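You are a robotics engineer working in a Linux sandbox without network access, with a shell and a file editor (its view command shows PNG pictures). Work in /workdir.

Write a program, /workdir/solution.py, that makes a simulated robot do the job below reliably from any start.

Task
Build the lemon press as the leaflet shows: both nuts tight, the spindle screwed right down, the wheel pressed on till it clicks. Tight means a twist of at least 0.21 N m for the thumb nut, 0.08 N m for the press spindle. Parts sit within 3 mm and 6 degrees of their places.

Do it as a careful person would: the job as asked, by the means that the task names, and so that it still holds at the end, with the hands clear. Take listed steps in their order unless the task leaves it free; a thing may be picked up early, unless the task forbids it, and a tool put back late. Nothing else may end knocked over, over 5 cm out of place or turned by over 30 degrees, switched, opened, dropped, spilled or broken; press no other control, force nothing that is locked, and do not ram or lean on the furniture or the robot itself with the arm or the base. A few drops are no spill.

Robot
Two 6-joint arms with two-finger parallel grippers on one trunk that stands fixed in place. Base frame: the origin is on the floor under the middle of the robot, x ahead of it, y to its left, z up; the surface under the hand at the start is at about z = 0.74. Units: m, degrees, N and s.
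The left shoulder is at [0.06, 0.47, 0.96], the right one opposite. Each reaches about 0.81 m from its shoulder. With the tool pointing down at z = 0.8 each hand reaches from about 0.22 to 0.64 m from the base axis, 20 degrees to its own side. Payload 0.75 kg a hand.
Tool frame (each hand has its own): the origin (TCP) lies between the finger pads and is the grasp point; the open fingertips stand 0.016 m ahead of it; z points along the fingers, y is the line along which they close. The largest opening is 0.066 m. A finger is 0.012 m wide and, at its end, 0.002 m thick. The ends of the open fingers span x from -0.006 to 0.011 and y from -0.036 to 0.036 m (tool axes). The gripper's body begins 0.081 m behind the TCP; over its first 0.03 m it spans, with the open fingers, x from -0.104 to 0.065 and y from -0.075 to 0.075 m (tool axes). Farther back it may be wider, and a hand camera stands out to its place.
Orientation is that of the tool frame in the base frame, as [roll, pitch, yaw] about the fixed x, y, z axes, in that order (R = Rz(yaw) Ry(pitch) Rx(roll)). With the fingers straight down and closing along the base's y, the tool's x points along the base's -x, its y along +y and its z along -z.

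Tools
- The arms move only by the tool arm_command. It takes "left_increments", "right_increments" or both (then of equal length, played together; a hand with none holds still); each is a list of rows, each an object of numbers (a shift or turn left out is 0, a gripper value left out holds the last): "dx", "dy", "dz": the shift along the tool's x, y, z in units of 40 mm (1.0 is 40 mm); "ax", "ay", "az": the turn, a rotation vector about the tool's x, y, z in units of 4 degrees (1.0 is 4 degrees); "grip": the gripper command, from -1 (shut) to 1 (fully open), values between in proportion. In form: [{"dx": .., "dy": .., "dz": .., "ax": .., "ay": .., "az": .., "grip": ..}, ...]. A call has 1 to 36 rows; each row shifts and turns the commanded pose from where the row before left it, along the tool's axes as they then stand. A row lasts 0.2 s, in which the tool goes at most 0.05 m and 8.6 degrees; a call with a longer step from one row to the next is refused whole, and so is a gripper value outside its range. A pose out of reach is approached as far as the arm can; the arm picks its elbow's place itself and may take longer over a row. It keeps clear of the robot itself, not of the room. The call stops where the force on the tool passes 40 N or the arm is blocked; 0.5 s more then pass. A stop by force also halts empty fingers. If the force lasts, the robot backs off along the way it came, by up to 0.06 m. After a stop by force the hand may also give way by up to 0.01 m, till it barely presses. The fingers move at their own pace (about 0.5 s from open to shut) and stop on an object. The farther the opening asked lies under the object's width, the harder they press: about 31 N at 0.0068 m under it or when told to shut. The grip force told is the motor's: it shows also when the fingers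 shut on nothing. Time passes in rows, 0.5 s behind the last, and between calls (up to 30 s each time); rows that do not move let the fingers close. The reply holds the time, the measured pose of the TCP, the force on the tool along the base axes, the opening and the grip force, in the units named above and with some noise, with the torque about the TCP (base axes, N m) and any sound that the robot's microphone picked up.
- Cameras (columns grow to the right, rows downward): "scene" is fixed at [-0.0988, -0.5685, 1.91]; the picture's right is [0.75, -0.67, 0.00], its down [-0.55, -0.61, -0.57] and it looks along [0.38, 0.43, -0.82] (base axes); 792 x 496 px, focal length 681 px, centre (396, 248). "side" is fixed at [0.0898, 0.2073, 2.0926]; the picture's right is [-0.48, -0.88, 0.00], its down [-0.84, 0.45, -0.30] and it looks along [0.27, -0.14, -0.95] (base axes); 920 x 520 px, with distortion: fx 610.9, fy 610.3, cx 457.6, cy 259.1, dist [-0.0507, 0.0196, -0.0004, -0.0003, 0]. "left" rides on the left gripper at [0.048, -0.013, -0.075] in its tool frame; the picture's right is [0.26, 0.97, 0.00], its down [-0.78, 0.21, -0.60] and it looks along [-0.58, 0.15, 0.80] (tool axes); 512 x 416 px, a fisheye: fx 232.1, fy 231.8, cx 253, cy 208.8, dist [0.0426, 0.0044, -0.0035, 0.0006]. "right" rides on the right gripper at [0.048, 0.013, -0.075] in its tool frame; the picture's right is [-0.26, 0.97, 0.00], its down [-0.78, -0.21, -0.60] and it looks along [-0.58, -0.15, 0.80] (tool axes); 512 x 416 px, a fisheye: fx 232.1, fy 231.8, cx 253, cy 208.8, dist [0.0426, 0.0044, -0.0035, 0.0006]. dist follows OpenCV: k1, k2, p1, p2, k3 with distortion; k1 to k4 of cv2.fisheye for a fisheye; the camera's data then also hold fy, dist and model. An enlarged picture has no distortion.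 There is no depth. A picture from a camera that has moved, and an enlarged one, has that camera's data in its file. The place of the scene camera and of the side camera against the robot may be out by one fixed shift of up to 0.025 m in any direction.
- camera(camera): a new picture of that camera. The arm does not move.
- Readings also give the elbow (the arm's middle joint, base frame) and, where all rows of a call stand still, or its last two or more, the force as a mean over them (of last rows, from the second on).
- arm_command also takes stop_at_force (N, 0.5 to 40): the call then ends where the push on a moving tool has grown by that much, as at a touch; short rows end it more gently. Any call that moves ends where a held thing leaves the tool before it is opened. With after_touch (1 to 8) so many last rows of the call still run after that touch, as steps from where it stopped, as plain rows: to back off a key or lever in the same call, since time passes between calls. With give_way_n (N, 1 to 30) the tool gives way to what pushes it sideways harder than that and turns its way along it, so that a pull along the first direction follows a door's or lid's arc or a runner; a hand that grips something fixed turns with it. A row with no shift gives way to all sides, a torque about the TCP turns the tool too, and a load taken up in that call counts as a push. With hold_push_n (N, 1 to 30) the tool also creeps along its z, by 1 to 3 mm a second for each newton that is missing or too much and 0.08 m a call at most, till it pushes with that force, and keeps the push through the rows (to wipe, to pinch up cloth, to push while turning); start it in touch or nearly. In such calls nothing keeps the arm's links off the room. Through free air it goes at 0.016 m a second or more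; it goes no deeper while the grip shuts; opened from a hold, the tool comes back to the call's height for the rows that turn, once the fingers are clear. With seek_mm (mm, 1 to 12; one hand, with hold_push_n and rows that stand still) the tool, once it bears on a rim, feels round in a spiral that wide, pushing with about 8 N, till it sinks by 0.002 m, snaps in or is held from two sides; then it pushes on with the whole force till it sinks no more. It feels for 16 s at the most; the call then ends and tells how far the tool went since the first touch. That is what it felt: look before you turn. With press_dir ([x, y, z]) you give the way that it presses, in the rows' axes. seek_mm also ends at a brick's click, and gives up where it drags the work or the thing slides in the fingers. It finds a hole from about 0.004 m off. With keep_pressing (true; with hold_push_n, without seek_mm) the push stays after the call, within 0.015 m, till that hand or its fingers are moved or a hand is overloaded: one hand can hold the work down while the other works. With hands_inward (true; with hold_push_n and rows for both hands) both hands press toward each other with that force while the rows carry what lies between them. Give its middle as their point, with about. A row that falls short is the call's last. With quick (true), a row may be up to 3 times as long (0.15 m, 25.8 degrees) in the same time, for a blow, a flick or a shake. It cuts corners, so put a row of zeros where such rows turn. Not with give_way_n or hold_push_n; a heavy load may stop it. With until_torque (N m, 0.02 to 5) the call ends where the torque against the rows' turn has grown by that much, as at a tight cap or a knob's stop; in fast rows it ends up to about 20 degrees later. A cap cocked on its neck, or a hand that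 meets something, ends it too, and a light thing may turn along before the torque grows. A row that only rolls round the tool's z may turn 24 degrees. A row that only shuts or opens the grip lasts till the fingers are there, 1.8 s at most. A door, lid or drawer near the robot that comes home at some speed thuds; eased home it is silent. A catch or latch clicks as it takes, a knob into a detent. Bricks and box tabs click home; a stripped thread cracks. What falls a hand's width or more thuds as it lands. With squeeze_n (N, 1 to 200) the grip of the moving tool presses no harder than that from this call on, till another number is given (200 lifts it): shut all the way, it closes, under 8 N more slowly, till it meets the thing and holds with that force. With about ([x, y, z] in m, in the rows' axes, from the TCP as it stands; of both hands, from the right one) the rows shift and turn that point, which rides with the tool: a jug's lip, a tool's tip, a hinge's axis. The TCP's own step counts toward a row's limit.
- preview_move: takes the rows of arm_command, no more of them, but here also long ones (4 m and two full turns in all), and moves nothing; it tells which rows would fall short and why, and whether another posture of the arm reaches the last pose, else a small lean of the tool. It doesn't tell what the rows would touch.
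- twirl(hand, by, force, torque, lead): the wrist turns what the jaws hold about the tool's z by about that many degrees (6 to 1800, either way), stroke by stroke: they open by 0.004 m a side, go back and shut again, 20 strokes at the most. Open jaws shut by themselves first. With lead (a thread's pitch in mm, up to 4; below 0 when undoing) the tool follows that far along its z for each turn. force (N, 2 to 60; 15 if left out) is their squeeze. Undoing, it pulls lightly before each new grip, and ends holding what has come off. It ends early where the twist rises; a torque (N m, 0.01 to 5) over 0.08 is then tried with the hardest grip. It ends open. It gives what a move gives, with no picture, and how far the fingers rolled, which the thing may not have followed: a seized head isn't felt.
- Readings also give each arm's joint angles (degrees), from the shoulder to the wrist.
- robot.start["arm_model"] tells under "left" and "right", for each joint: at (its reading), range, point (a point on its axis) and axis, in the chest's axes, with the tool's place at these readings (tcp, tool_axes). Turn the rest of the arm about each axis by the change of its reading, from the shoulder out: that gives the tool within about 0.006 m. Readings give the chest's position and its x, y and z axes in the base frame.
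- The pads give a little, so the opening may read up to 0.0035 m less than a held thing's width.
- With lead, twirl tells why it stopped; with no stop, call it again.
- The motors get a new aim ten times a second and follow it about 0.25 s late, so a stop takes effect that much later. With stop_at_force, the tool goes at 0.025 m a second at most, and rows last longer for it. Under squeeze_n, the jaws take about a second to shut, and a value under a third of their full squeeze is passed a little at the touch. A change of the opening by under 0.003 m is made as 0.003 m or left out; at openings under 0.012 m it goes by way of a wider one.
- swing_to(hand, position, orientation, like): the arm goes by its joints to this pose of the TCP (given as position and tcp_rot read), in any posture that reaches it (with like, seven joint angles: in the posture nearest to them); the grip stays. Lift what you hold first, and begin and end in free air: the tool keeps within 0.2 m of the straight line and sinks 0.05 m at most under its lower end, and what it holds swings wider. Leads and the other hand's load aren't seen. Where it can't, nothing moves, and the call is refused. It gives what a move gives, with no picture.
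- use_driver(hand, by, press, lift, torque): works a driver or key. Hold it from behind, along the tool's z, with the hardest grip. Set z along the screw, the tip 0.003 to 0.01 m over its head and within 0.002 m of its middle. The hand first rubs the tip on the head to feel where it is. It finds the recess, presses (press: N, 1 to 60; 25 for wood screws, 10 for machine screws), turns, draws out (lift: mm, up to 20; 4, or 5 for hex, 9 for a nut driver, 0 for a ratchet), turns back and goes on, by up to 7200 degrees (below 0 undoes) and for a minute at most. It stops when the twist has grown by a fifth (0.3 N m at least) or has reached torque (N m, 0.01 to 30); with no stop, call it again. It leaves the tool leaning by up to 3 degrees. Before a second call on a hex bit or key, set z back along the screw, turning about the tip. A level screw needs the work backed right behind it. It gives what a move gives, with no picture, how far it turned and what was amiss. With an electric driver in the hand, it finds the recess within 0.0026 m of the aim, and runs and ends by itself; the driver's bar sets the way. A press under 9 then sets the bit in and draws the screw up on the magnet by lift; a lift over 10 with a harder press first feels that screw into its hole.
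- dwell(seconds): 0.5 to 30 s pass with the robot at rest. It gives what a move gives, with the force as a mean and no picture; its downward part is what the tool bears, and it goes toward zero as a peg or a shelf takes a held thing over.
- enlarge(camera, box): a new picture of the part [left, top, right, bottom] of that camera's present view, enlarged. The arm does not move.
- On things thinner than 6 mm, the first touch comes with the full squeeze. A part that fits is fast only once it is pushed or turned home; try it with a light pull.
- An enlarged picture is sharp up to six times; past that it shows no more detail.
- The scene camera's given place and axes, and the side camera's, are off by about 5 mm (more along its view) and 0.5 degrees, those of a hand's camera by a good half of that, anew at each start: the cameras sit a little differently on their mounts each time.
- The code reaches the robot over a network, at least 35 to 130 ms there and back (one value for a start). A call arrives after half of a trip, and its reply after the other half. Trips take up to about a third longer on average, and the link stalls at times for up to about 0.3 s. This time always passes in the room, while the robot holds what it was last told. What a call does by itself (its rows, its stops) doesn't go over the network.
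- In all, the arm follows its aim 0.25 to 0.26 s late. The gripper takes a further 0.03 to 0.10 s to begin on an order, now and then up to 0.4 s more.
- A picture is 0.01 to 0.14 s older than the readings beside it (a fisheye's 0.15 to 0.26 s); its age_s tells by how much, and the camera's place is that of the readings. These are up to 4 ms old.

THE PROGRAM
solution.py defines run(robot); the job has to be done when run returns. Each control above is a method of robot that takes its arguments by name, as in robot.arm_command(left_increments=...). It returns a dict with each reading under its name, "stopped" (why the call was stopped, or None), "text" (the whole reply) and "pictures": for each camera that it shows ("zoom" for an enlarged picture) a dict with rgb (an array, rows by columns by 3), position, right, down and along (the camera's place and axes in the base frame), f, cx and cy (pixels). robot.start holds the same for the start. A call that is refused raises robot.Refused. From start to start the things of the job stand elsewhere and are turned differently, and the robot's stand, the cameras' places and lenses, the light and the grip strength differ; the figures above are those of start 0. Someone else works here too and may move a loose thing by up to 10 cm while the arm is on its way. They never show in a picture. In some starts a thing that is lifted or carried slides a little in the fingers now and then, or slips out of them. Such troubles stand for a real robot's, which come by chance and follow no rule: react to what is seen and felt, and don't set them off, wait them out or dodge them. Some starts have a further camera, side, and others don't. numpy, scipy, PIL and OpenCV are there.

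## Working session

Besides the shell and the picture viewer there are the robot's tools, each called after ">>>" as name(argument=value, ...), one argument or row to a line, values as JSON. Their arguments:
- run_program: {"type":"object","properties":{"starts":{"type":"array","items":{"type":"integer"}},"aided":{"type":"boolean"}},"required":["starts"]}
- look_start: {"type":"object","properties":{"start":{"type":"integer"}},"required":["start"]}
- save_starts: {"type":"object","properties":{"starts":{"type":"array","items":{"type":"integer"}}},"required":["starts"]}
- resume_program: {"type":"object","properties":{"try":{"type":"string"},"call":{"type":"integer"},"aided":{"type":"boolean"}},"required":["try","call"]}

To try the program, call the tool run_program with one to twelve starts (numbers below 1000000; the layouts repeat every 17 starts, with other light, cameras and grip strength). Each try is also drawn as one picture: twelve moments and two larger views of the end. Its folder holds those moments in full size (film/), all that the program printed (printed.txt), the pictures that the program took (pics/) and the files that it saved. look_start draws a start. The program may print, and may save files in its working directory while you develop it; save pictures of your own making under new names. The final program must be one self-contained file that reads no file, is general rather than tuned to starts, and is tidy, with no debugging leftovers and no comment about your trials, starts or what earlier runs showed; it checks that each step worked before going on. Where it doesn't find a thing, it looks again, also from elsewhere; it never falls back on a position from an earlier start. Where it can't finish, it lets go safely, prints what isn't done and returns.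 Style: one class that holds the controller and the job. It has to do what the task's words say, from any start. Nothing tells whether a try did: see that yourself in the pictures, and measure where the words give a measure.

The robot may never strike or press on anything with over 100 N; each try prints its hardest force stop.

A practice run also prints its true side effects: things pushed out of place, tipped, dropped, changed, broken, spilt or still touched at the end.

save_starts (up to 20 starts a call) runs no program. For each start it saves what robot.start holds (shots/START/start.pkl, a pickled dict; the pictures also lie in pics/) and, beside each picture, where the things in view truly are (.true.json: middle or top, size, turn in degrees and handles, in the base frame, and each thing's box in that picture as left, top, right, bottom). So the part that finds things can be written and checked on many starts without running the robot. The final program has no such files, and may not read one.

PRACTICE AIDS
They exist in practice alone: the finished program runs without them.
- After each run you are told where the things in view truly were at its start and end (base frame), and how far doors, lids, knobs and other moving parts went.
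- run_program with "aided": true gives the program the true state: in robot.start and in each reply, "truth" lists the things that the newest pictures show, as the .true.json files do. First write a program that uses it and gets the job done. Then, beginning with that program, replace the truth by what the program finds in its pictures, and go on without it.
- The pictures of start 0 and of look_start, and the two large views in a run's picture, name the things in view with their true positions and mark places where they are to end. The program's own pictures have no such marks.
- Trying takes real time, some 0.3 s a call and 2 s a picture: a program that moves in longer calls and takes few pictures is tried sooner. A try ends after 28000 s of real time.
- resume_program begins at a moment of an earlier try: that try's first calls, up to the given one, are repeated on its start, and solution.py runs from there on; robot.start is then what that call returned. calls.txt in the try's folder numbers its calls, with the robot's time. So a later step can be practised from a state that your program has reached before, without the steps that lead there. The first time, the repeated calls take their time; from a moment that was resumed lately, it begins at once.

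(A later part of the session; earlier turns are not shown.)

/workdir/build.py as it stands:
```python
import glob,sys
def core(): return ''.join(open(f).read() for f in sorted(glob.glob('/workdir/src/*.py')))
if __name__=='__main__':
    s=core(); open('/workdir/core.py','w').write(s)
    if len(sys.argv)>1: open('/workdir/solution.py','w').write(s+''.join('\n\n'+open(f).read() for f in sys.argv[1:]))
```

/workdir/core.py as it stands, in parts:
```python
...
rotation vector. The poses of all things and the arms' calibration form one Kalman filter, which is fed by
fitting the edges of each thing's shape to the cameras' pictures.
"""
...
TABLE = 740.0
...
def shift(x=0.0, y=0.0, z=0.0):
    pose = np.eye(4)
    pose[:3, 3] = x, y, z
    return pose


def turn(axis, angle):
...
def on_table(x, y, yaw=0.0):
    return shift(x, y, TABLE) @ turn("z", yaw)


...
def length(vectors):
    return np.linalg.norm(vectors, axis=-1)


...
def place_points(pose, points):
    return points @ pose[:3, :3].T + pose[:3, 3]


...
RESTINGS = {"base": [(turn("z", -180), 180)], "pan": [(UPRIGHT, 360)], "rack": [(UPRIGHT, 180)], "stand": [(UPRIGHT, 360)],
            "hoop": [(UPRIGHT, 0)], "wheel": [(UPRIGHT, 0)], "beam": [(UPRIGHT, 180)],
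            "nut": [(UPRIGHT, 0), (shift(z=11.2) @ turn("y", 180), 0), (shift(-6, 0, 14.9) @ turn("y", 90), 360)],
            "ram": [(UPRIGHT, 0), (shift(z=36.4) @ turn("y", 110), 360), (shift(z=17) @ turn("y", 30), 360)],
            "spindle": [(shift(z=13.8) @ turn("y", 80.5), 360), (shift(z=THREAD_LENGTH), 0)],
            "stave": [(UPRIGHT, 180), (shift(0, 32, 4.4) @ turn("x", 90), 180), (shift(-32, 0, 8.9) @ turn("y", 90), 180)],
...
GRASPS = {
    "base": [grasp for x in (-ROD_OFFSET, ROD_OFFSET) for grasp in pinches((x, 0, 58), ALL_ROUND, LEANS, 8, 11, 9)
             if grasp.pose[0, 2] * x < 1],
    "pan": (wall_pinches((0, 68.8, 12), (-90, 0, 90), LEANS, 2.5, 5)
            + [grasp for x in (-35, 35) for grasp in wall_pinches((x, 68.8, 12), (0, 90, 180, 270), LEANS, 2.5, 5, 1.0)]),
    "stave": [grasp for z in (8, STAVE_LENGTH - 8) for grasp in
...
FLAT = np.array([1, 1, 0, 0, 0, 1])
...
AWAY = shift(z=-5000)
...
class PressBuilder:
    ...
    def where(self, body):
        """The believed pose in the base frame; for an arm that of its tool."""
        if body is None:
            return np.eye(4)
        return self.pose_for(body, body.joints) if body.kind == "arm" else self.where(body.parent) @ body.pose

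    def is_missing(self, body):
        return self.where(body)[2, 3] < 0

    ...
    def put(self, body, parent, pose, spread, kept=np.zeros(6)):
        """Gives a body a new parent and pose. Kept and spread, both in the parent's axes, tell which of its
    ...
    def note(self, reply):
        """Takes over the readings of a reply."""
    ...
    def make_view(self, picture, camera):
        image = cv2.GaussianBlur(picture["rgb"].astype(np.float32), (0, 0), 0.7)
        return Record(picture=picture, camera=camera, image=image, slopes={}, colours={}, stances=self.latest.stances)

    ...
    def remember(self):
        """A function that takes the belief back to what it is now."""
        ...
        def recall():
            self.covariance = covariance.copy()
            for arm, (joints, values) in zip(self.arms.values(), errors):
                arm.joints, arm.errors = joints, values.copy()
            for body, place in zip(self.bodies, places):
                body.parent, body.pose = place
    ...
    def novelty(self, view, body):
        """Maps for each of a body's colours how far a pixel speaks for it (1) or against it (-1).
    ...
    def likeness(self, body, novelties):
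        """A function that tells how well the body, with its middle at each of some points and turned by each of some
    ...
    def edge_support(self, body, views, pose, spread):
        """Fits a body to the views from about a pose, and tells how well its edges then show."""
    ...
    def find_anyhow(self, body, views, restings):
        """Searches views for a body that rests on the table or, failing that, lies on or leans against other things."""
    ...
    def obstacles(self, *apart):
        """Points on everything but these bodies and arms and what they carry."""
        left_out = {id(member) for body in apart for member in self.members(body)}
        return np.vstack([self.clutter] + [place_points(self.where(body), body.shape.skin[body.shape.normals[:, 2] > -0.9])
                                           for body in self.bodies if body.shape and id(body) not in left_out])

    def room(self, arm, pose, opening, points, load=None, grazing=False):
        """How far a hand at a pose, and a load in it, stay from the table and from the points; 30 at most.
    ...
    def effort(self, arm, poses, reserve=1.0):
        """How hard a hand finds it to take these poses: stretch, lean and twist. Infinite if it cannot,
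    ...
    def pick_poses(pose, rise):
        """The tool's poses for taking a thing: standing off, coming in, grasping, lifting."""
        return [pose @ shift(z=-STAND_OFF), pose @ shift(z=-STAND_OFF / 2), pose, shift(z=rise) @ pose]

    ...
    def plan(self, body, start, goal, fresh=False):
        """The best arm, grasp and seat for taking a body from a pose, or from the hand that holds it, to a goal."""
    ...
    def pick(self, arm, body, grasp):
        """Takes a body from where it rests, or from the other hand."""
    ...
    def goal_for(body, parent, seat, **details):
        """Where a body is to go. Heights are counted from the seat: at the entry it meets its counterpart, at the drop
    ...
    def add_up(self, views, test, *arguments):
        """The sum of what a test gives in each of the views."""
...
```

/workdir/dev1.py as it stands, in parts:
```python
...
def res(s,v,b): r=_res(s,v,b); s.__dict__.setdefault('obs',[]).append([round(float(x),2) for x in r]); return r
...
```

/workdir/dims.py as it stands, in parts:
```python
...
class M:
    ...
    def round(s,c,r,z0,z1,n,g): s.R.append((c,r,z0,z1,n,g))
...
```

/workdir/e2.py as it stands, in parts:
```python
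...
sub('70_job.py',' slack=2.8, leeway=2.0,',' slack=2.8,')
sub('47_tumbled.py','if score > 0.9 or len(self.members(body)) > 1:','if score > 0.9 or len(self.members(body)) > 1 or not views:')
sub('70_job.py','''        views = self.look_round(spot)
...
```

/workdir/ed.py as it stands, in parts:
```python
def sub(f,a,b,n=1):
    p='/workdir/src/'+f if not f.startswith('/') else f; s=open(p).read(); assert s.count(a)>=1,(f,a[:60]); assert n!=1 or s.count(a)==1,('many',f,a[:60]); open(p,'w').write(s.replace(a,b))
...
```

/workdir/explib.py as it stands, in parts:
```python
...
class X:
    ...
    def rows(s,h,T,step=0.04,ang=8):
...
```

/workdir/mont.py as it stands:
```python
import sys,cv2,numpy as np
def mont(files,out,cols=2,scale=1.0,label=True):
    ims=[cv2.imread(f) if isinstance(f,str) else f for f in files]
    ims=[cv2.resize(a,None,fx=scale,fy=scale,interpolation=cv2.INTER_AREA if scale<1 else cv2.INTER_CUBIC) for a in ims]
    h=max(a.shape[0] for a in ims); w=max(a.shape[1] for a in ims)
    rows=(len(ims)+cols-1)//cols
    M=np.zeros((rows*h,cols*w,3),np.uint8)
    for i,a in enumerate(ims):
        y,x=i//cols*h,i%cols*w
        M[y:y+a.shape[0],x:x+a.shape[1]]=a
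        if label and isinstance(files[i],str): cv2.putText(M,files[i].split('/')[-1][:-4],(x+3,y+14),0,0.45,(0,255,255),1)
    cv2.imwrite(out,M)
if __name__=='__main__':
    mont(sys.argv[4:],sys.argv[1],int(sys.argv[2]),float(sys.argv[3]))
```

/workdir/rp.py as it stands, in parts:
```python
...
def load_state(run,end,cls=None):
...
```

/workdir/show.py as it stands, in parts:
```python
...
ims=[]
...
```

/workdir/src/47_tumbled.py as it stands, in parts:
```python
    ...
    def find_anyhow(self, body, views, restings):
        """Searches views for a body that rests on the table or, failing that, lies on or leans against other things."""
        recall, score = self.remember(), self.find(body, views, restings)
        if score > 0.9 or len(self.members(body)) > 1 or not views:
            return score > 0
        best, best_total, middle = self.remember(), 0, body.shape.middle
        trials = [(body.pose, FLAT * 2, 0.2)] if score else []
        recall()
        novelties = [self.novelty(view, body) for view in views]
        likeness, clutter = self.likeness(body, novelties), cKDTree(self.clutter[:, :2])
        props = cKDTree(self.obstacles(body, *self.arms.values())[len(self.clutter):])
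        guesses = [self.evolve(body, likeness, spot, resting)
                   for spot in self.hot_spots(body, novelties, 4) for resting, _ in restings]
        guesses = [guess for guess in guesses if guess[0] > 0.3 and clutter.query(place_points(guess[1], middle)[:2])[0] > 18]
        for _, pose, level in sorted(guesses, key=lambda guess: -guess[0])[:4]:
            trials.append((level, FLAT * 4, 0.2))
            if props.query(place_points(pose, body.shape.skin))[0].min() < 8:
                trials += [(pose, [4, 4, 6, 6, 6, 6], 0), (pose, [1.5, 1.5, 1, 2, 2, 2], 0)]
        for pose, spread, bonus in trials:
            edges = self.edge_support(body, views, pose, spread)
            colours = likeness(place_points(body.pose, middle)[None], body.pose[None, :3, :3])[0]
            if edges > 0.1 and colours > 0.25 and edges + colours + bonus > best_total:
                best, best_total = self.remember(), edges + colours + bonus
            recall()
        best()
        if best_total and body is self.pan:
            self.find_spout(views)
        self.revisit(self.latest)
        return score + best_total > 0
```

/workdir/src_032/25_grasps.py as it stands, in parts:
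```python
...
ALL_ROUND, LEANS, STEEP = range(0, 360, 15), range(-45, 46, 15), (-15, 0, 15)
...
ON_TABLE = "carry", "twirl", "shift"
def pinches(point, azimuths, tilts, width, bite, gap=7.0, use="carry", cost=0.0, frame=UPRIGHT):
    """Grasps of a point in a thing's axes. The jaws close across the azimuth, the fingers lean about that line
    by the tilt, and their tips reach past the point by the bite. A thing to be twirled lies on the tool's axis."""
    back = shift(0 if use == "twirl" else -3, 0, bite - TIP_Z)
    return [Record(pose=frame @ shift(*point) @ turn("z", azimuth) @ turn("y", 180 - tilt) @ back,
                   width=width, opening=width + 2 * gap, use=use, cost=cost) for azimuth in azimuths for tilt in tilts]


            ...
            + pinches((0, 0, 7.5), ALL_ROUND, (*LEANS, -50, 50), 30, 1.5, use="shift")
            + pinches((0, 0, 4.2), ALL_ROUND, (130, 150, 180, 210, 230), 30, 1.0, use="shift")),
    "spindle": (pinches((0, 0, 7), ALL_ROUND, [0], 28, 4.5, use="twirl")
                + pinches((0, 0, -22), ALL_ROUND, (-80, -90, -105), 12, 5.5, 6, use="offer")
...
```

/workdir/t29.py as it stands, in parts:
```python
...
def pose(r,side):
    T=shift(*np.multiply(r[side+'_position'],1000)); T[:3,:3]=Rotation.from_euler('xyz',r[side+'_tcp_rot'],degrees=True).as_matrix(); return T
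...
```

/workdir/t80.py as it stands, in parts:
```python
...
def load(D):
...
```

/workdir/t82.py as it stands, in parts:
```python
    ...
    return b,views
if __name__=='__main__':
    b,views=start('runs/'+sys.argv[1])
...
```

View /workdir/v/a.png

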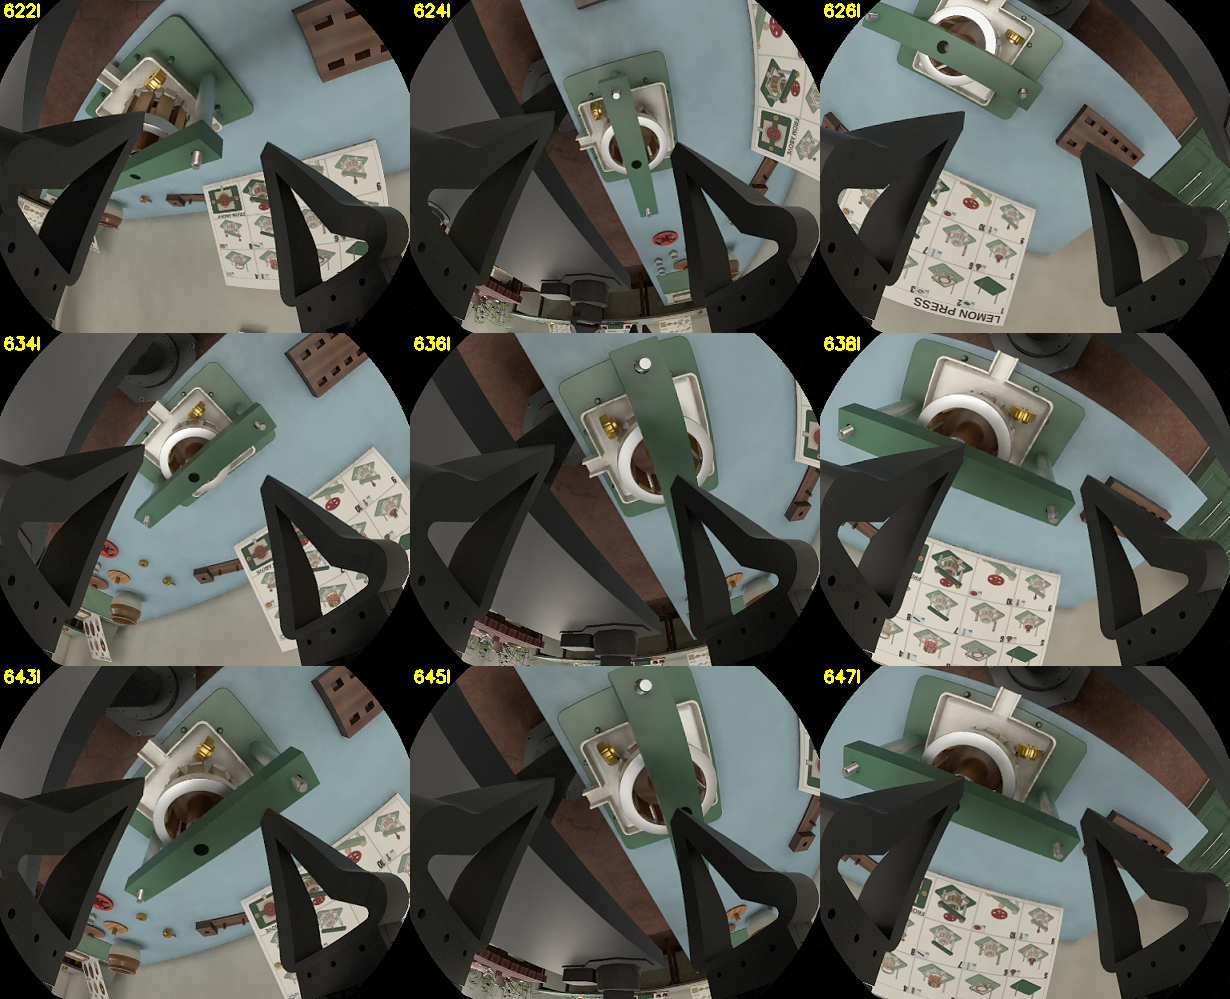

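```bash
cd /workdir; export OMP_NUM_THREADS=1; cat > t86.py <<'E'
import sys,pickle,numpy as np,cv2,rp,core,types
from core import *
np.set_printoptions(precision=2,suppress=True,linewidth=200)
m=types.ModuleType('old'); m.__dict__.update(core.__dict__); sys.modules.setdefault('old',m)
rec=pickle.load(open('runs/032_start131/rec.pkl','rb'))
def setup(calls):
    b=rp.load_state('032_start131',626); views=[]
    for k in calls:
        b.note(rec[k-1]); (c,p),=rec[k]['pictures'].items(); views.append(b.make_view(dict(p,rgb=cv2.imdecode(p['rgb'],1)),b.arms[c].camera))
    nut=b.nuts[0]; b.add_up(views,b.sight,b.base); b.put(nut,None,AWAY,np.zeros(6)); return b,views,nut
if __name__=='__main__':
  for calls in ((622,624,626),(634,636,638),(643,645,647)):
    b,views,nut=setup(calls); es=b.edge_support; ev=b.evolve
    def e(body,v,pose,spread):
        r=es(body,v,pose,spread); print('   edges',round(r,2),place_points(pose,body.shape.middle),pose[:3,2],'->',place_points(body.pose,body.shape.middle),body.pose[:3,2]); return r
    def v(*a): r=ev(*a); print('  evolve',round(r[0],2),a[2],place_points(r[1],nut.shape.middle),r[1][:3,2]) if r[0]>.3 else 0; return r
    b.edge_support=e; b.evolve=v
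    print(calls,b.find_anyhow(nut,views,RESTINGS['nut']),place_points(nut.pose,nut.shape.middle),nut.pose[:3,2])
E
time python3 t86.py; cat o3.txt; grep -n "def nut_shape" -A14 src/20_shapes.py; grep -n "def pan_shape" -A22 src/20_shapes.py
```

```text
end [627] Stop()
  evolve 1.26 [293.  60. 769.] [292.23  62.74 766.05] [-0.04  0.12  0.99]
  evolve 0.83 [293.  60. 769.] [294.85  63.72 770.23] [ 0.05  0.11 -0.99]
  evolve 1.15 [293.  60. 769.] [295.71  62.   768.72] [-0.74  0.35  0.57]
  evolve 0.62 [578. 110. 829.] [594.34 106.58 815.83] [-0.59  0.05  0.81]
  evolve 0.67 [578. 110. 829.] [596.7  109.05 821.21] [-0.83 -0.02  0.56]
  evolve 0.54 [553. 120. 853.] [572.67 111.4  836.96] [-0.61  0.05  0.79]
  evolve 0.61 [553. 120. 853.] [572.61 115.16 842.95] [-0.85 -0.03  0.52]
  evolve 0.48 [518. 125. 889.] [531.27 120.29 877.41] [-0.54  0.05  0.84]
  evolve 0.56 [518. 125. 889.] [530.18 120.62 882.43] [-0.88 -0.08  0.47]
   edges 0.0 [292.23  62.74 746.  ] [0. 0. 1.] -> [292.23  62.74 746.  ] [0. 0. 1.]
   edges 0.18 [292.23  62.74 766.05] [-0.04  0.12  0.99] -> [287.7   62.94 764.36] [0.12 0.22 0.97]
   edges 0.03 [292.23  62.74 766.05] [-0.04  0.12  0.99] -> [289.32  63.5  765.89] [-0.03  0.13  0.99]
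   edges 0.19 [295.71  62.   754.9 ] [-0.89  0.45  0.  ] -> [295.11  37.43 754.9 ] [-0.97  0.25  0.  ]
   edges 0.1 [295.71  62.   768.72] [-0.74  0.35  0.57] -> [294.77  63.83 763.33] [-0.71  0.15  0.69]
   edges -0.03 [295.71  62.   768.72] [-0.74  0.35  0.57] -> [295.49  62.74 768.89] [-0.72  0.32  0.61]
   edges 0.0 [294.85  63.72 745.2 ] [-0. -0. -1.] -> [287.4   53.18 745.2 ] [-0. -0. -1.]
   edges -0.11 [294.85  63.72 770.23] [ 0.05  0.11 -0.99] -> [288.31  61.99 768.66] [-0.34  0.07 -0.94]
   edges -0.4 [294.85  63.72 770.23] [ 0.05  0.11 -0.99] -> [293.62  64.58 769.36] [ 0.04  0.17 -0.98]
   edges -0.19 [572.61 115.16 754.9 ] [-1.   -0.03  0.  ] -> [571.53 111.   754.9 ] [-1.    0.01  0.  ]
(622, 624, 626) True [287.7   62.94 764.36] [0.12 0.22 0.97]
  evolve 0.79 [293.  60. 769.] [295.31  56.88 761.71] [-0.56  0.07  0.83]
  evolve 0.66 [293.  60. 769.] [295.71  57.82 766.38] [ 0.21 -0.19 -0.96]
  evolve 0.87 [293.  60. 769.] [297.17  57.42 764.45] [-0.84  0.01  0.54]
  evolve 0.53 [318.  70. 805.] [294.85  59.23 781.27] [-0.75 -0.06  0.66]
  evolve 0.56 [318.  70. 805.] [295.56  59.38 776.21] [ 0.34  0.02 -0.94]
  evolve 0.48 [318.  70. 805.] [292.94  62.29 792.45] [ 0.84  0.54 -0.08]
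  evolve 0.59 [578.   5. 769.] [597.9   -4.04 751.87] [-0.5   0.09  0.86]
  evolve 0.71 [578.   5. 769.] [597.56  -1.98 756.28] [-0.93  0.18  0.31]
  evolve 0.44 [548.  10. 793.] [575.06   5.01 773.99] [-1.    0.03  0.07]
   edges -0.04 [297.17  57.42 754.9 ] [-1.    0.03  0.  ] -> [278.53  56.89 754.9 ] [-1.    0.05  0.  ]
   edges -0.04 [297.17  57.42 764.45] [-0.84  0.01  0.54] -> [293.08  57.52 773.37] [-0.95  0.02  0.32]
   edges -0.06 [297.17  57.42 764.45] [-0.84  0.01  0.54] -> [295.61  57.23 765.49] [-0.84 -0.01  0.55]
   edges 0.0 [295.31  56.88 746.  ] [0. 0. 1.] -> [295.31  56.88 746.  ] [0. 0. 1.]
   edges 0.15 [295.31  56.88 761.71] [-0.56  0.07  0.83] -> [287.89  56.89 769.47] [-0.16  0.13  0.98]
   edges 0.06 [295.31  56.88 761.71] [-0.56  0.07  0.83] -> [293.32  56.63 762.05] [-0.57  0.06  0.82]
   edges 0.0 [295.71  57.82 745.2 ] [-0. -0. -1.] -> [294.23  56.14 745.2 ] [-0. -0. -1.]
   edges 0.06 [295.71  57.82 766.38] [ 0.21 -0.19 -0.96] -> [291.46  54.9  762.33] [ 0.14 -0.39 -0.91]
   edges -0.23 [295.71  57.82 766.38] [ 0.21 -0.19 -0.96] -> [293.99  57.06 766.74] [ 0.22 -0.19 -0.96]
   edges 0.0 [295.56  59.38 745.2 ] [-0. -0. -1.] -> [294.42  55.01 745.2 ] [-0. -0. -1.]
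   edges -0.01 [295.56  59.38 776.21] [ 0.34  0.02 -0.94] -> [296.83  55.5  771.35] [ 0.66 -0.36 -0.66]
   edges -0.29 [295.56  59.38 776.21] [ 0.34  0.02 -0.94] -> [295.37  57.97 775.67] [ 0.37  0.08 -0.93]
(634, 636, 638) False [    0.     0. -4994.] [0. 0. 1.]
  evolve 0.73 [293.  65. 769.] [294.75  62.1  760.53] [-0.5   0.01  0.87]
  evolve 0.62 [293.  65. 769.] [295.21  62.62 765.63] [ 0.13 -0.08 -0.99]
  evolve 0.8 [293.  65. 769.] [297.01  65.31 758.36] [-0.81 -0.23  0.54]
  evolve 0.32 [323.  70. 805.] [294.3   63.32 783.67] [-0.71 -0.14  0.69]
  evolve 0.41 [323.  70. 805.] [294.15  62.35 779.77] [ 0.32  0.03 -0.95]
   edges 0.42 [297.01  65.31 754.9 ] [-0.97 -0.23  0.  ] -> [291.15  58.24 754.9 ] [-0.99 -0.13  0.  ]
   edges -0.02 [297.01  65.31 758.36] [-0.81 -0.23  0.54] -> [298.17  64.49 747.81] [-0.91 -0.14  0.39]
   edges -0.29 [297.01  65.31 758.36] [-0.81 -0.23  0.54] -> [293.28  68.23 758.24] [-0.81 -0.21  0.54]
   edges 0.0 [294.75  62.1  746.  ] [0. 0. 1.] -> [294.75  62.1  746.  ] [0. 0. 1.]
   edges 0.08 [294.75  62.1  760.53] [-0.5   0.01  0.87] -> [286.76  60.67 768.95] [-0.64  0.01  0.77]
   edges -0.14 [294.75  62.1  760.53] [-0.5   0.01  0.87] -> [292.13  60.95 761.36] [-0.5   0.02  0.86]
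   edges 0.0 [295.21  62.62 745.2 ] [-0. -0. -1.] -> [295.1   59.42 745.2 ] [-0. -0. -1.]
   edges -0.35 [295.21  62.62 765.63] [ 0.13 -0.08 -0.99] -> [292.08  57.04 750.79] [ 0.02 -0.03 -1.  ]
   edges -0.17 [295.21  62.62 765.63] [ 0.13 -0.08 -0.99] -> [292.79  58.58 765.43] [ 0.12 -0.06 -0.99]
   edges 0.0 [294.15  62.35 745.2 ] [-0. -0. -1.] -> [294.66  59.16 745.2 ] [-0. -0. -1.]
   edges -0.03 [294.15  62.35 779.77] [ 0.32  0.03 -0.95] -> [296.27  63.95 773.03] [ 0.63  0.44 -0.64]
   edges -0.21 [294.15  62.35 779.77] [ 0.32  0.03 -0.95] -> [293.43  61.42 779.33] [ 0.32  0.05 -0.95]
(643, 645, 647) False [    0.     0. -4994.] [0. 0. 1.]
base 2.4 rack 2.9 pan 0.0 stand 0.0 beam 0.0 wheel 0.0 hoop 3.3 ram 1.6 223:def nut_shape():
224-    shape = new_shape()
225-    add_cylinder(shape, 15, 1.3, NUT_HEIGHT - 1.3, "brass", spacing=2.5)
226-    add_cylinder(shape, 14, 1.3, NUT_HEIGHT, "gleaming brass")
227-    add_cylinder(shape, 9.5, 0, 1.3, "gleaming brass")
228-    for radius, z, spacing in ((14.95, 1.4, 2.5), (14.35, NUT_HEIGHT - 0.5, 2.5), (4.3, NUT_HEIGHT - 0.5, 1.5),
229-                               (10.3, -1.1, 3), (10.0, -3.6, 3), (4.5, -2.0, 1.5)):
230-        add_rim(shape, circle(radius), z, spacing)
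231-    return finish(shape)
232-
233-
234-def spindle_shape():
235-    """Its origin lies under the collar, its z points to the stub."""
236-    shape = new_shape()
237-    add_cylinder(shape, 14, 0, COLLAR_HEIGHT, "brass", spacing=2)
124:def pan_shape():
125-    shape = new_shape()
126-    add_rim(shape, rectangle(69.7, 69.7, rounding=9.7), 19.5, 7)
127-    add_rim(shape, rectangle(70, 70, rounding=10), 0.7, 10)
128-    add_rim(shape, rectangle(67.7, 67.7, rounding=7.7), 19.5, 10)
129-    add_prism(shape, rectangle(70, 70, rounding=10, corners=12), 0, PAN_FLOOR, "cream")
130-    add_cylinder(shape, 35, 0, BOSS_TOP, "cream")
131-    for angle in range(0, 360, 90):
132-        add_prism(shape, turned(rectangle(1.2, 63, (68.8, 0)), angle), 0, 19.7, "cream")
133-    add_prism(shape, rectangle(11.9, 13, (0, -83)), 0, PAN_FLOOR, "cream")
134-    for side in (-1, 1):
135-        add_prism(shape, rectangle(1.25, 13, (side * 10.65, -83)), 0, 15, "cream")
136-        add_edge(shape, [(side * 11.9, -72, 15), (side * 11.9, -96, 15)], 4)
137-    add_edge(shape, [(-11.9, -72, 0.3), (-11.9, -96, 0.3), (11.9, -96, 0.3), (11.9, -72, 0.3)], 4)
138-    for angle in range(90, 450, 36):
139-        wall = turned(rectangle(1.2, 7.8, (46.4, 0)), angle)
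140-        wedge = np.vstack([turned([(35.3, 9.6), (44.7, 9.6)], angle), turned([(44.7, -9.6), (35.3, -9.6)], angle + 36)])
141-        for outline in (wall, wedge):
142-            add_prism(shape, outline, 0, BOSS_TOP, "cream")
143-            add_rim(shape, outline, BOSS_TOP, 4)
144-        add_edge(shape, at_height(turned([(35, -7.5), (35, 7.5)], angle), BOSS_TOP), 4)
145-    return finish(shape)
146-
real	1m52.463s
user	1m47.600s
sys	0m1.221s
```

```bash
cd /workdir; export OMP_NUM_THREADS=1; cat > t87.py <<'E'
from t86 import *
for calls in ((622,624,626),(634,636,638),(643,645,647)):
    b,views,nut=setup(calls); recall=b.remember(); res=[]
    nov=[b.novelty(v,nut) for v in views]; like=b.likeness(nut,nov)
    for k,(resting,period) in enumerate(RESTINGS['nut']):
        for yaw in range(0,period or 1,30):
            level=shift(z=14.8)@on_table(295,61,yaw)@shift(*-place_points(resting,nut.shape.middle)[:2])@resting
            e=b.edge_support(nut,views,level,FLAT*4); c=like(place_points(nut.pose,nut.shape.middle)[None],nut.pose[None,:3,:3])[0]
            res.append((round(e+c,2),round(e,2),k,yaw,place_points(nut.pose,nut.shape.middle),nut.pose[:3,2])); recall()
    for r in sorted(res,key=lambda r:-r[0])[:5]: print(calls[0],*r)
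print(b.where(b.pan))
E
time python3 t87.py; cat o3.txt; python3 show.py 032_start131 622 624 626 643 645 647 -n 3 -s 1 >/dev/null; python3 - <<'E'
import pickle,cv2,numpy as np
from mont import mont
rec=pickle.load(open('runs/032_start131/rec.pkl','rb')); ims=[]
for k,(x,y) in {622:(195,100),624:(233,140),626:(243,45),634:(247,97),636:(248,117),638:(254,102),643:(257,103),645:(247,107),647:(261,105)}.items():
    im=cv2.imdecode(rec[k]['pictures']['left']['rgb'],1)[...,::-1]; ims.append(cv2.resize(im[y-30:y+30,x-35:x+35],None,fx=5,fy=5,interpolation=cv2.INTER_CUBIC))
mont(ims,'v/a.png',3,1)
E
```

```text
622 1.2 0.39 2 180 [291.12  63.45 769.7 ] [-1.    0.04  0.  ]
622 0.95 0.08 2 0 [292.48  64.18 769.7 ] [0.99 0.12 0.  ]
622 0.67 -0.17 2 210 [293.35  64.1  769.7 ] [-0.99 -0.15  0.  ]
622 0.59 0.22 0 0 [298.29  65.32 760.8 ] [0. 0. 1.]
622 0.45 -0.2 2 60 [295.95  64.09 769.7 ] [0.53 0.84 0.  ]
634 0.67 0.13 2 0 [291.9   57.51 769.7 ] [1.   0.04 0.  ]
634 0.49 -0.07 2 330 [291.88  60.22 769.7 ] [ 0.99 -0.14  0.  ]
634 0.39 0.0 2 240 [297.09  57.12 769.7 ] [-0.61 -0.79  0.  ]
634 0.28 -0.21 2 210 [294.05  58.58 769.7 ] [-0.93 -0.36  0.  ]
634 0.01 -0.28 1 0 [293.61  58.04 760.  ] [ 0.  0. -1.]
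643 0.65 0.37 2 210 [290.09  60.74 769.7 ] [-0.99 -0.16  0.  ]
643 0.54 0.15 2 0 [291.72  60.99 769.7 ] [0.99 0.13 0.  ]
643 0.51 0.21 2 180 [290.34  60.25 769.7 ] [-0.99 -0.13  0.  ]
643 0.49 0.1 2 30 [291.53  60.99 769.7 ] [0.99 0.17 0.  ]
643 0.04 -0.29 2 240 [294.52  62.29 769.7 ] [-0.68 -0.73  0.  ]
[[ -0.02   1.    -0.   333.57]
 [ -1.    -0.02  -0.    13.05]
 [ -0.     0.     1.   752.02]
 [  0.     0.     0.     1.  ]]
base 2.4 rack 2.9 pan 0.0 stand 0.0 beam 0.0 wheel 0.0 hoop 3.3 ram 1.6 spindle 0.0 nut 2.8 nut 1.6 base 3.5 rack 5.1 pan 2.7 
real	0m25.329s
user	0m23.750s
sys	0m0.593s
```

View /workdir/v/a.png

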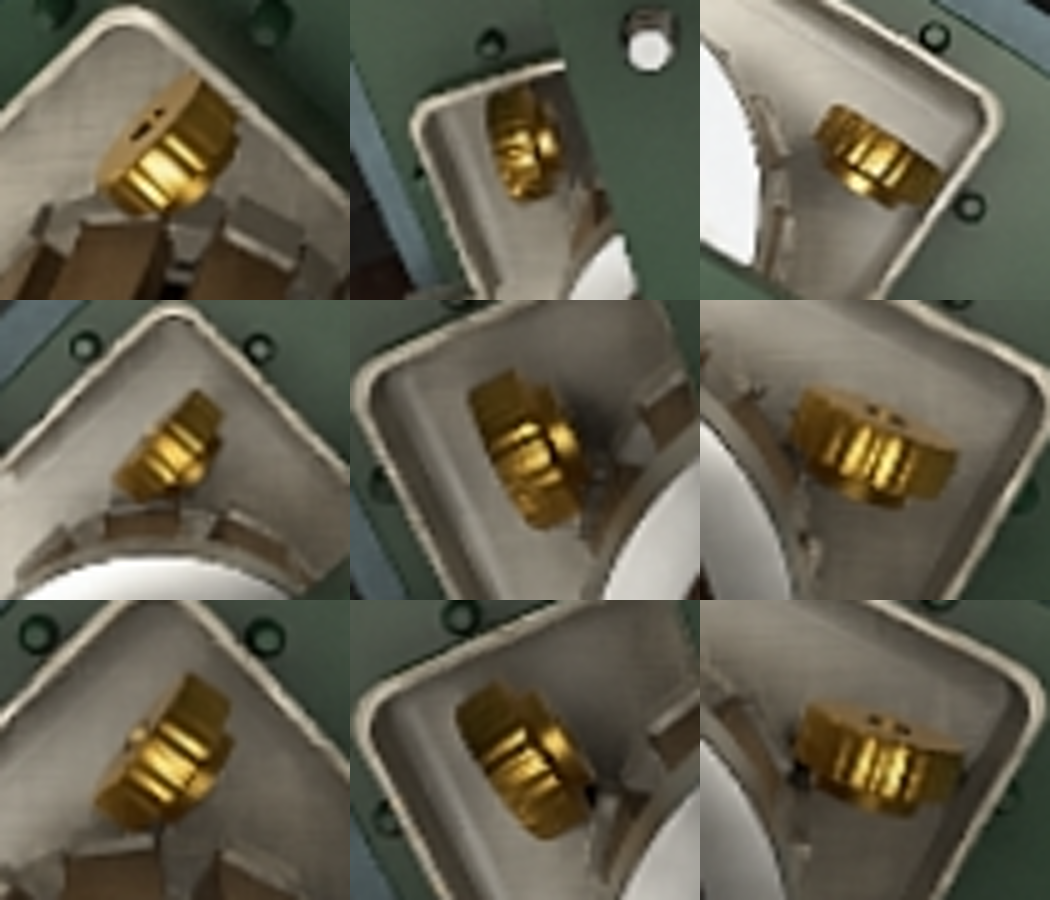

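```bash
cd /workdir; export OMP_NUM_THREADS=1; cat > e3.py <<'E'
from ed import *
sub('47_tumbled.py','''            trials.append((level, FLAT * 4, 0.2))
''','''            spot = place_points(pose, middle)
            under = props.data[(length(props.data[:, :2] - spot[:2]) < 5) & (props.data[:, 2] < spot[2] - 3), 2]
            trials += [(shift(z=floor - TABLE) @ level, FLAT * 4, 0.2) for floor in {TABLE, under.max(initial=TABLE)}]
''')
sub('25_grasps.py','''(130, 150, 180, 210, 230), 30, 1.0, use="shift")),''','''(130, 150, 180, 210, 230), 30, 1.0, use="shift")
            + pinches((0, 6, 0), (0, 180), ALL_ROUND, 12, -3, 6, use="shift", cost=0.5, frame=turn("x", 90))),''')
E
python3 e3.py; python3 build.py; cat > t88.py <<'E'
from t86 import *
for calls in ((622,624,626),(634,636,638),(643,645,647)):
    b,views,nut=setup(calls)
    print(calls,b.find_anyhow(nut,views,RESTINGS['nut']),place_points(nut.pose,nut.shape.middle),nut.pose[:3,2])
    p=b.plan(nut,nut.pose,b.goal_for(nut,None,shift(z=2)@nut.pose,uses=ON_TABLE))
    print(p and (p.arm.side,p.cost,p.pick[:3,2],p.grasp.width))
E
python3 t88.py; cat o3.txt
```

```text
(622, 624, 626) True [287.7   62.94 764.36] [0.12 0.22 0.97]
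None
(634, 636, 638) False [    0.     0. -4994.] [0. 0. 1.]
None
(643, 645, 647) True [290.24  61.06 769.88] [-0.98 -0.18  0.  ]
None
base 2.4 rack 2.9 pan 0.0 stand 0.0 beam 0.0 wheel 0.0 hoop 3.3 ram 1.6 spindle 0.0 nut 2.8 nut 1.6 base 3.5 rack 5.1 pan 2.7 stand 4.3 beam 6.4 wheel 4.1 hoop 6.2 ram 3.9 spindle 3.9 nut 6.8 nut 6.0 238.0 496.0
```

```bash
cd /workdir; export OMP_NUM_THREADS=1; cat > e4.py <<'E'
from ed import *
sub('47_tumbled.py','''            trials += [(shift(z=floor - TABLE) @ level, FLAT * 4, 0.2) for floor in {TABLE, under.max(initial=TABLE)}]
''','''            trials += [(shift(z=floor - TABLE) @ level, FLAT * [4, 4, 0, 0, 0, max(4, 300 / body.shape.radius)], 0.2)
                       for floor in {TABLE, under.max(initial=TABLE)}]
''')
E
python3 e4.py; python3 build.py; cat > t88.py <<'E'
from t86 import *
for calls in ((622,624,626),(634,636,638),(643,645,647)):
    b,views,nut=setup(calls)
    print(calls,b.find_anyhow(nut,views,RESTINGS['nut']),place_points(nut.pose,nut.shape.middle),nut.pose[:3,2],nut.shape.radius)
    if b.is_missing(nut): continue
    pts=b.obstacles(nut,*b.arms.values()); rows=[]
    for arm in b.arms.values():
        for g in GRASPS['nut']:
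            pose=nut.pose@g.pose
            if pose[2,2]<-.55:
                rows.append((round(min(b.room(arm,p,g.opening,pts,grazing=True) for p in b.pick_poses(pose,20)),1),arm.side,g.width,pose[:3,2],pose[:3,0],round(b.effort(arm,b.pick_poses(pose,20),.3),1)))
    for r in sorted(rows,key=lambda r:-r[0])[:8]: print('   ',*r)
E
python3 t88.py
```

```text
(622, 624, 626) True [291.12  63.41 769.88] [-1.    0.04  0.  ] 15.71909666615738
    -7.4 right 30 [ 0.66  0.36 -0.66] [-0.75  0.35 -0.56] 3.0
    -7.5 left 30 [ 0.63 -0.23 -0.74] [-0.77 -0.13 -0.62] 2.5
    -7.6 left 30 [ 0.65  0.17 -0.74] [-0.76  0.2  -0.62] 1.6
    -8.0 right 30 [ 0.63 -0.23 -0.74] [-0.77 -0.13 -0.62] inf
    -8.1 left 30 [ 0.71 -0.03 -0.71] [-0.71  0.03 -0.71] 2.1
    -8.1 left 30 [ 0.63 -0.41 -0.66] [-0.78 -0.29 -0.56] inf
    -8.3 left 30 [ 0.7  -0.21 -0.68] [-0.71 -0.15 -0.68] 3.0
    -8.3 right 30 [ 0.64 -0.03 -0.77] [-0.77  0.03 -0.64] 1.4
(634, 636, 638) False [    0.     0. -4994.] [0. 0. 1.] 15.71909666615738
(643, 645, 647) False [    0.     0. -4994.] [0. 0. 1.] 15.71909666615738
```

```bash
cd /workdir; export OMP_NUM_THREADS=1; cat > t89.py <<'E'
from t86 import *
b,views,nut=setup((622,624,626)); b.put(nut,None,on_table(291.1,63.4,178)@shift(z=14.8)@shift(*-place_points(RESTINGS['nut'][2][0],nut.shape.middle)[:2])@RESTINGS['nut'][2][0],np.zeros(6)); print(nut.pose)
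pts=b.obstacles(nut,*b.arms.values()); own=place_points(nut.pose,nut.shape.skin)
for bite,gap in ((1,7),(1,4),(-2,4),(-3.5,4),(-3.5,7),(-5,4)):
    rows=[]
    for arm in b.arms.values():
        for g in pinches((0,0,6),ALL_ROUND,(60,75,90,105,120,-60,-75,-90,-105,-120),30,bite,gap):
            pose=nut.pose@g.pose
            if pose[2,2]<-.55 and b.effort(arm,b.pick_poses(pose,20),.3)<np.inf:
                rows.append((round(min(b.room(arm,p,g.opening,pts,grazing=True) for p in b.pick_poses(pose,20)),1),arm.side,pose[:3,2],pose[:3,0],round(b.effort(arm,b.pick_poses(pose,20),.3),1)))
    for r in sorted(rows,key=lambda r:-r[0])[:3]: print(bite,gap,'   ',*r)
E
python3 t89.py
```

```text
[[ -0.    -0.03  -1.   297.1 ]
 [  0.    -1.     0.03  63.19]
 [ -1.     0.     0.   769.7 ]
 [  0.     0.     0.     1.  ]]
1 7     -3.3 left [-0.02 -0.71 -0.71] [-1.    0.03 -0.  ] 2.6
1 7     -5.6 left [ 0.25 -0.26 -0.93] [-0.97 -0.03 -0.25] 0.9
1 7     -5.7 left [ 0.49 -0.24 -0.84] [-0.87 -0.1  -0.48] 1.9
1 4     -3.3 left [-0.02 -0.71 -0.71] [-1.    0.03 -0.  ] 2.6
1 4     -4.5 left [ 0.25 -0.26 -0.93] [-0.97 -0.03 -0.25] 0.9
1 4     -5.0 left [ 0.26 -0.01 -0.97] [ 0.97 -0.03  0.26] 0.3
-2 4     -1.6 left [-0.02 -0.71 -0.71] [-1.    0.03 -0.  ] 2.6
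-2 4     -3.3 left [-0.02 -0.71 -0.71] [ 1.   -0.03 -0.  ] 3.0
-2 4     -3.5 left [ 0.25 -0.26 -0.93] [-0.97 -0.03 -0.25] 0.9
-3.5 4     -1.8 left [-0.02 -0.71 -0.71] [ 1.   -0.03 -0.  ] 3.0
-3.5 4     -1.9 left [-0.02 -0.71 -0.71] [-1.    0.03 -0.  ] 2.6
-3.5 4     -3.0 left [ 0.25 -0.26 -0.93] [-0.97 -0.03 -0.25] 0.9
-3.5 7     -1.8 left [-0.02 -0.71 -0.71] [ 1.   -0.03 -0.  ] 3.0
-3.5 7     -1.9 left [-0.02 -0.71 -0.71] [-1.    0.03 -0.  ] 2.6
-3.5 7     -3.8 left [ 0.25 -0.26 -0.93] [-0.97 -0.03 -0.25] 0.9
-5 4     -0.9 left [-0.02 -0.71 -0.71] [ 1.   -0.03 -0.  ] 3.0
-5 4     -1.6 left [-0.02 -0.71 -0.71] [-1.    0.03 -0.  ] 2.6
-5 4     -2.5 left [ 0.25 -0.26 -0.93] [-0.97 -0.03 -0.25] 0.8
```

```bash
cd /workdir; export OMP_NUM_THREADS=1; cat > e5.py <<'E'
from ed import *
sub('47_tumbled.py','''            trials += [(shift(z=floor - TABLE) @ level, FLAT * [4, 4, 0, 0, 0, max(4, 300 / body.shape.radius)], 0.2)
                       for floor in {TABLE, under.max(initial=TABLE)}]
''','''            trials += [(shift(z=floor - TABLE) @ level, FLAT * 4, 0.2) for floor in {TABLE, under.max(initial=TABLE)}]
''')
sub('25_grasps.py','''30, 1.0, use="shift")
            + pinches((0, 6, 0), (0, 180), ALL_ROUND, 12, -3, 6, use="shift", cost=0.5, frame=turn("x", 90))),''','''30, 1.0, use="shift")),''')
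E
python3 e5.py; python3 build.py; diff src_032/25_grasps.py src/25_grasps.py; awk 'length>130{print FILENAME": "FNR}' src/*.py; cat m2.sh; bash m2.sh lay/{0,4,14,16}.pkl 2>&1 | tail -20
```

```text
export OMP_NUM_THREADS=1 OPENBLAS_NUM_THREADS=1; python3 build.py; A=("$@"); h=$(( (${#A[@]}+1)/2 ))
(python3 mock.py "${A[@]:0:$h}" > v/o1.txt 2>&1 & sleep 1; python3 mock.py "${A[@]:$h}" > v/o2.txt 2>&1; wait); cat v/o1.txt v/o2.txt
0.pkl t557 looks162 cpu56 nutL0>0t nutR0>0t panR15>15 BASE(368,32,-90;front 278) sssssssssshoopL0>0 ramL0>0 tubeR35>35 tubeR15>15 beamR15>15 nutL0>0 nutR0>0 spindleR1 spindleL45>0 wheelR15>15
4.pkl t611 looks174 cpu49 nutL0>0t nutR0>0t panR0>0t panR15>15 BASE(376,36,-90;front 286) sssssssssshoopL0>0 ramL0>0 tubeR35>35 tubeR30>30 beamR15>15 nutL0>0 nutR0>0 spindleR1 spindleL45>0 wheelR15>15
14.pkl t581 looks168 cpu67 nutL0>0t nutR0>0t panR15>15 BASE(332,36,-90;front 238) sssssssssshoopL0>0 ramL15>15 tubeR30>30 tubeR15>15 beamR15>15 nutL0>0 nutR0>0 spindleR39>33t spindleR1 spindleL45>0 wheelR15>15
16.pkl t624 looks174 cpu52 nutL0>0t nutR0>0t panR0>0 BASE(332,12,-90;front 238) sssssssssshoopL0>0 ramL0>0 tubeR30>30 tubeR15>15 beamR0>0 nutL0>0 nutR0>0 spindleR37>21t spindleR1 spindleL45>0 wheelR15>15
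```

```bash
cd /workdir; python3 build.py final.py; python3 -m pyflakes solution.py 2>&1 | head; python3 -c "import ast;ast.parse(open('solution.py').read())"; wc -l solution.py; tail -8 solution.py; cp solution.py final_033.py; rm -rf src_033; cp -r src src_033
```

```text
python3.13: No module named pyflakes
2366 solution.py
            print("The press is built.")
        except (self.Trouble, ValueError, cv2.error) as trouble:
            print(f"Stopped because {trouble}. Not done: {', '.join(name for name, _ in steps)}.")
        self.stand_down()


def run(robot):
    PressBuilder(robot).build()
```

>>> run_program(
  starts=[139,140],
)

```text
start 139: the program ran to its end; ended at 1497 s after 888 calls; force stops 0; side effects: none; picture: runs/033_start139/film.png
truly, at the start (base frame, m): press base middle [0.457, 0.071, 0.808], turned -97.0 degrees; juice pan middle [0.404, -0.213, 0.75], turned -60.0 degrees; stave middle [0.304, 0.418, 0.777], turned -86.0 degrees; stave middle [0.306, 0.384, 0.777], turned -86.0 degrees; stave middle [0.309, 0.35, 0.777], turned -86.0 degrees; stave middle [0.311, 0.316, 0.777], turned -86.0 degrees; stave middle [0.313, 0.282, 0.777], turned -86.0 degrees; stave middle [0.356, 0.421, 0.777], turned -86.0 degrees; stave middle [0.358, 0.387, 0.777], turned -86.0 degrees; stave middle [0.36, 0.353, 0.777], turned -86.0 degrees; stave middle [0.363, 0.319, 0.777], turned -86.0 degrees; stave middle [0.365, 0.286, 0.777], turned -86.0 degrees; spacer tube middle [0.647, -0.189, 0.792], turned -61.0 degrees; spacer tube middle [0.674, -0.237, 0.792], turned -61.0 degrees; hoop middle [0.489, 0.261, 0.747], turned -92.0 degrees; press ram middle [0.476, 0.422, 0.774], turned 33.0 degrees
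truly, at the end (base frame, m): press base middle [0.329, 0.017, 0.808], turned -90.0 degrees; juice pan middle [0.317, 0.018, 0.762], turned -91.0 degrees; stave middle [0.362, -0.007, 0.788], turned -127.0 degrees; stave middle [0.341, -0.021, 0.788], turned -163.0 degrees; stave middle [0.317, -0.02, 0.788], turned -19.0 degrees; stave middle [0.297, -0.006, 0.788], turned -55.0 degrees; stave middle [0.29, 0.018, 0.788], turned -90.0 degrees; stave middle [0.298, 0.042, 0.788], turned -127.0 degrees; stave middle [0.317, 0.056, 0.788], turned -163.0 degrees; stave middle [0.342, 0.056, 0.788], turned -19.0 degrees; stave middle [0.362, 0.04, 0.788], turned -54.0 degrees; stave middle [0.37, 0.017, 0.788], turned -91.0 degrees; spacer tube middle [0.33, 0.11, 0.798], turned -16.0 degrees; spacer tube middle [0.329, -0.076, 0.798], turned -45.0 degrees; hoop middle [0.33, 0.018, 0.815], turned -124.0 degrees; press ram middle [0.33, 0.016, 0.802], turned -14.0 degrees
The press is built.

start 140: the program ran to its end; ended at 1693 s after 1077 calls; force stops 0; side effects: none; picture: runs/033_start140/film.png
truly, at the start (base frame, m): press base middle [0.474, 0.136, 0.808], turned -90.0 degrees; juice pan middle [0.476, -0.103, 0.75], turned 92.0 degrees; stave middle [0.352, 0.448, 0.777], turned -65.0 degrees; stave middle [0.367, 0.417, 0.777], turned -65.0 degrees; stave middle [0.382, 0.387, 0.777], turned -65.0 degrees; stave middle [0.396, 0.356, 0.777], turned -65.0 degrees; stave middle [0.411, 0.325, 0.777], turned -65.0 degrees; stave middle [0.399, 0.47, 0.777], turned -65.0 degrees; stave middle [0.414, 0.44, 0.777], turned -65.0 degrees; stave middle [0.429, 0.409, 0.777], turned -65.0 degrees; stave middle [0.443, 0.378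, 0.777], turned -65.0 degrees; stave middle [0.458, 0.347, 0.777], turned -65.0 degrees; spacer tube middle [0.645, -0.156, 0.792], turned -70.0 degrees; spacer tube middle [0.663, -0.207, 0.792], turned -70.0 degrees; hoop middle [0.561, 0.321, 0.747], turned -94.0 degrees; press ram middle [0.576, 0.445, 0.774], turned 66.0 degrees
truly, at the end (base frame, m): press base middle [0.375, 0.044, 0.808], turned -92.0 degrees; juice pan middle [0.362, 0.044, 0.762], turned -92.0 degrees; stave middle [0.407, 0.019, 0.788], turned -128.0 degrees; stave middle [0.387, 0.005, 0.788], turned 16.0 degrees; stave middle [0.362, 0.006, 0.788], turned -19.0 degrees; stave middle [0.342, 0.021, 0.788], turned -56.0 degrees; stave middle [0.335, 0.045, 0.788], turned -93.0 degrees; stave middle [0.343, 0.069, 0.788], turned -128.0 degrees; stave middle [0.364, 0.082, 0.788], turned 16.0 degrees; stave middle [0.389, 0.081, 0.788], turned -20.0 degrees; stave middle [0.408, 0.066, 0.788], turned -56.0 degrees; stave middle [0.416, 0.043, 0.788], turned -92.0 degrees; spacer tube middle [0.378, 0.138, 0.798], turned -32.0 degrees; spacer tube middle [0.372, -0.048, 0.798], turned -46.0 degrees; hoop middle [0.375, 0.044, 0.815], turned -132.0 degrees; press ram middle [0.375, 0.045, 0.802], turned 21.0 degrees
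The press is built.
```

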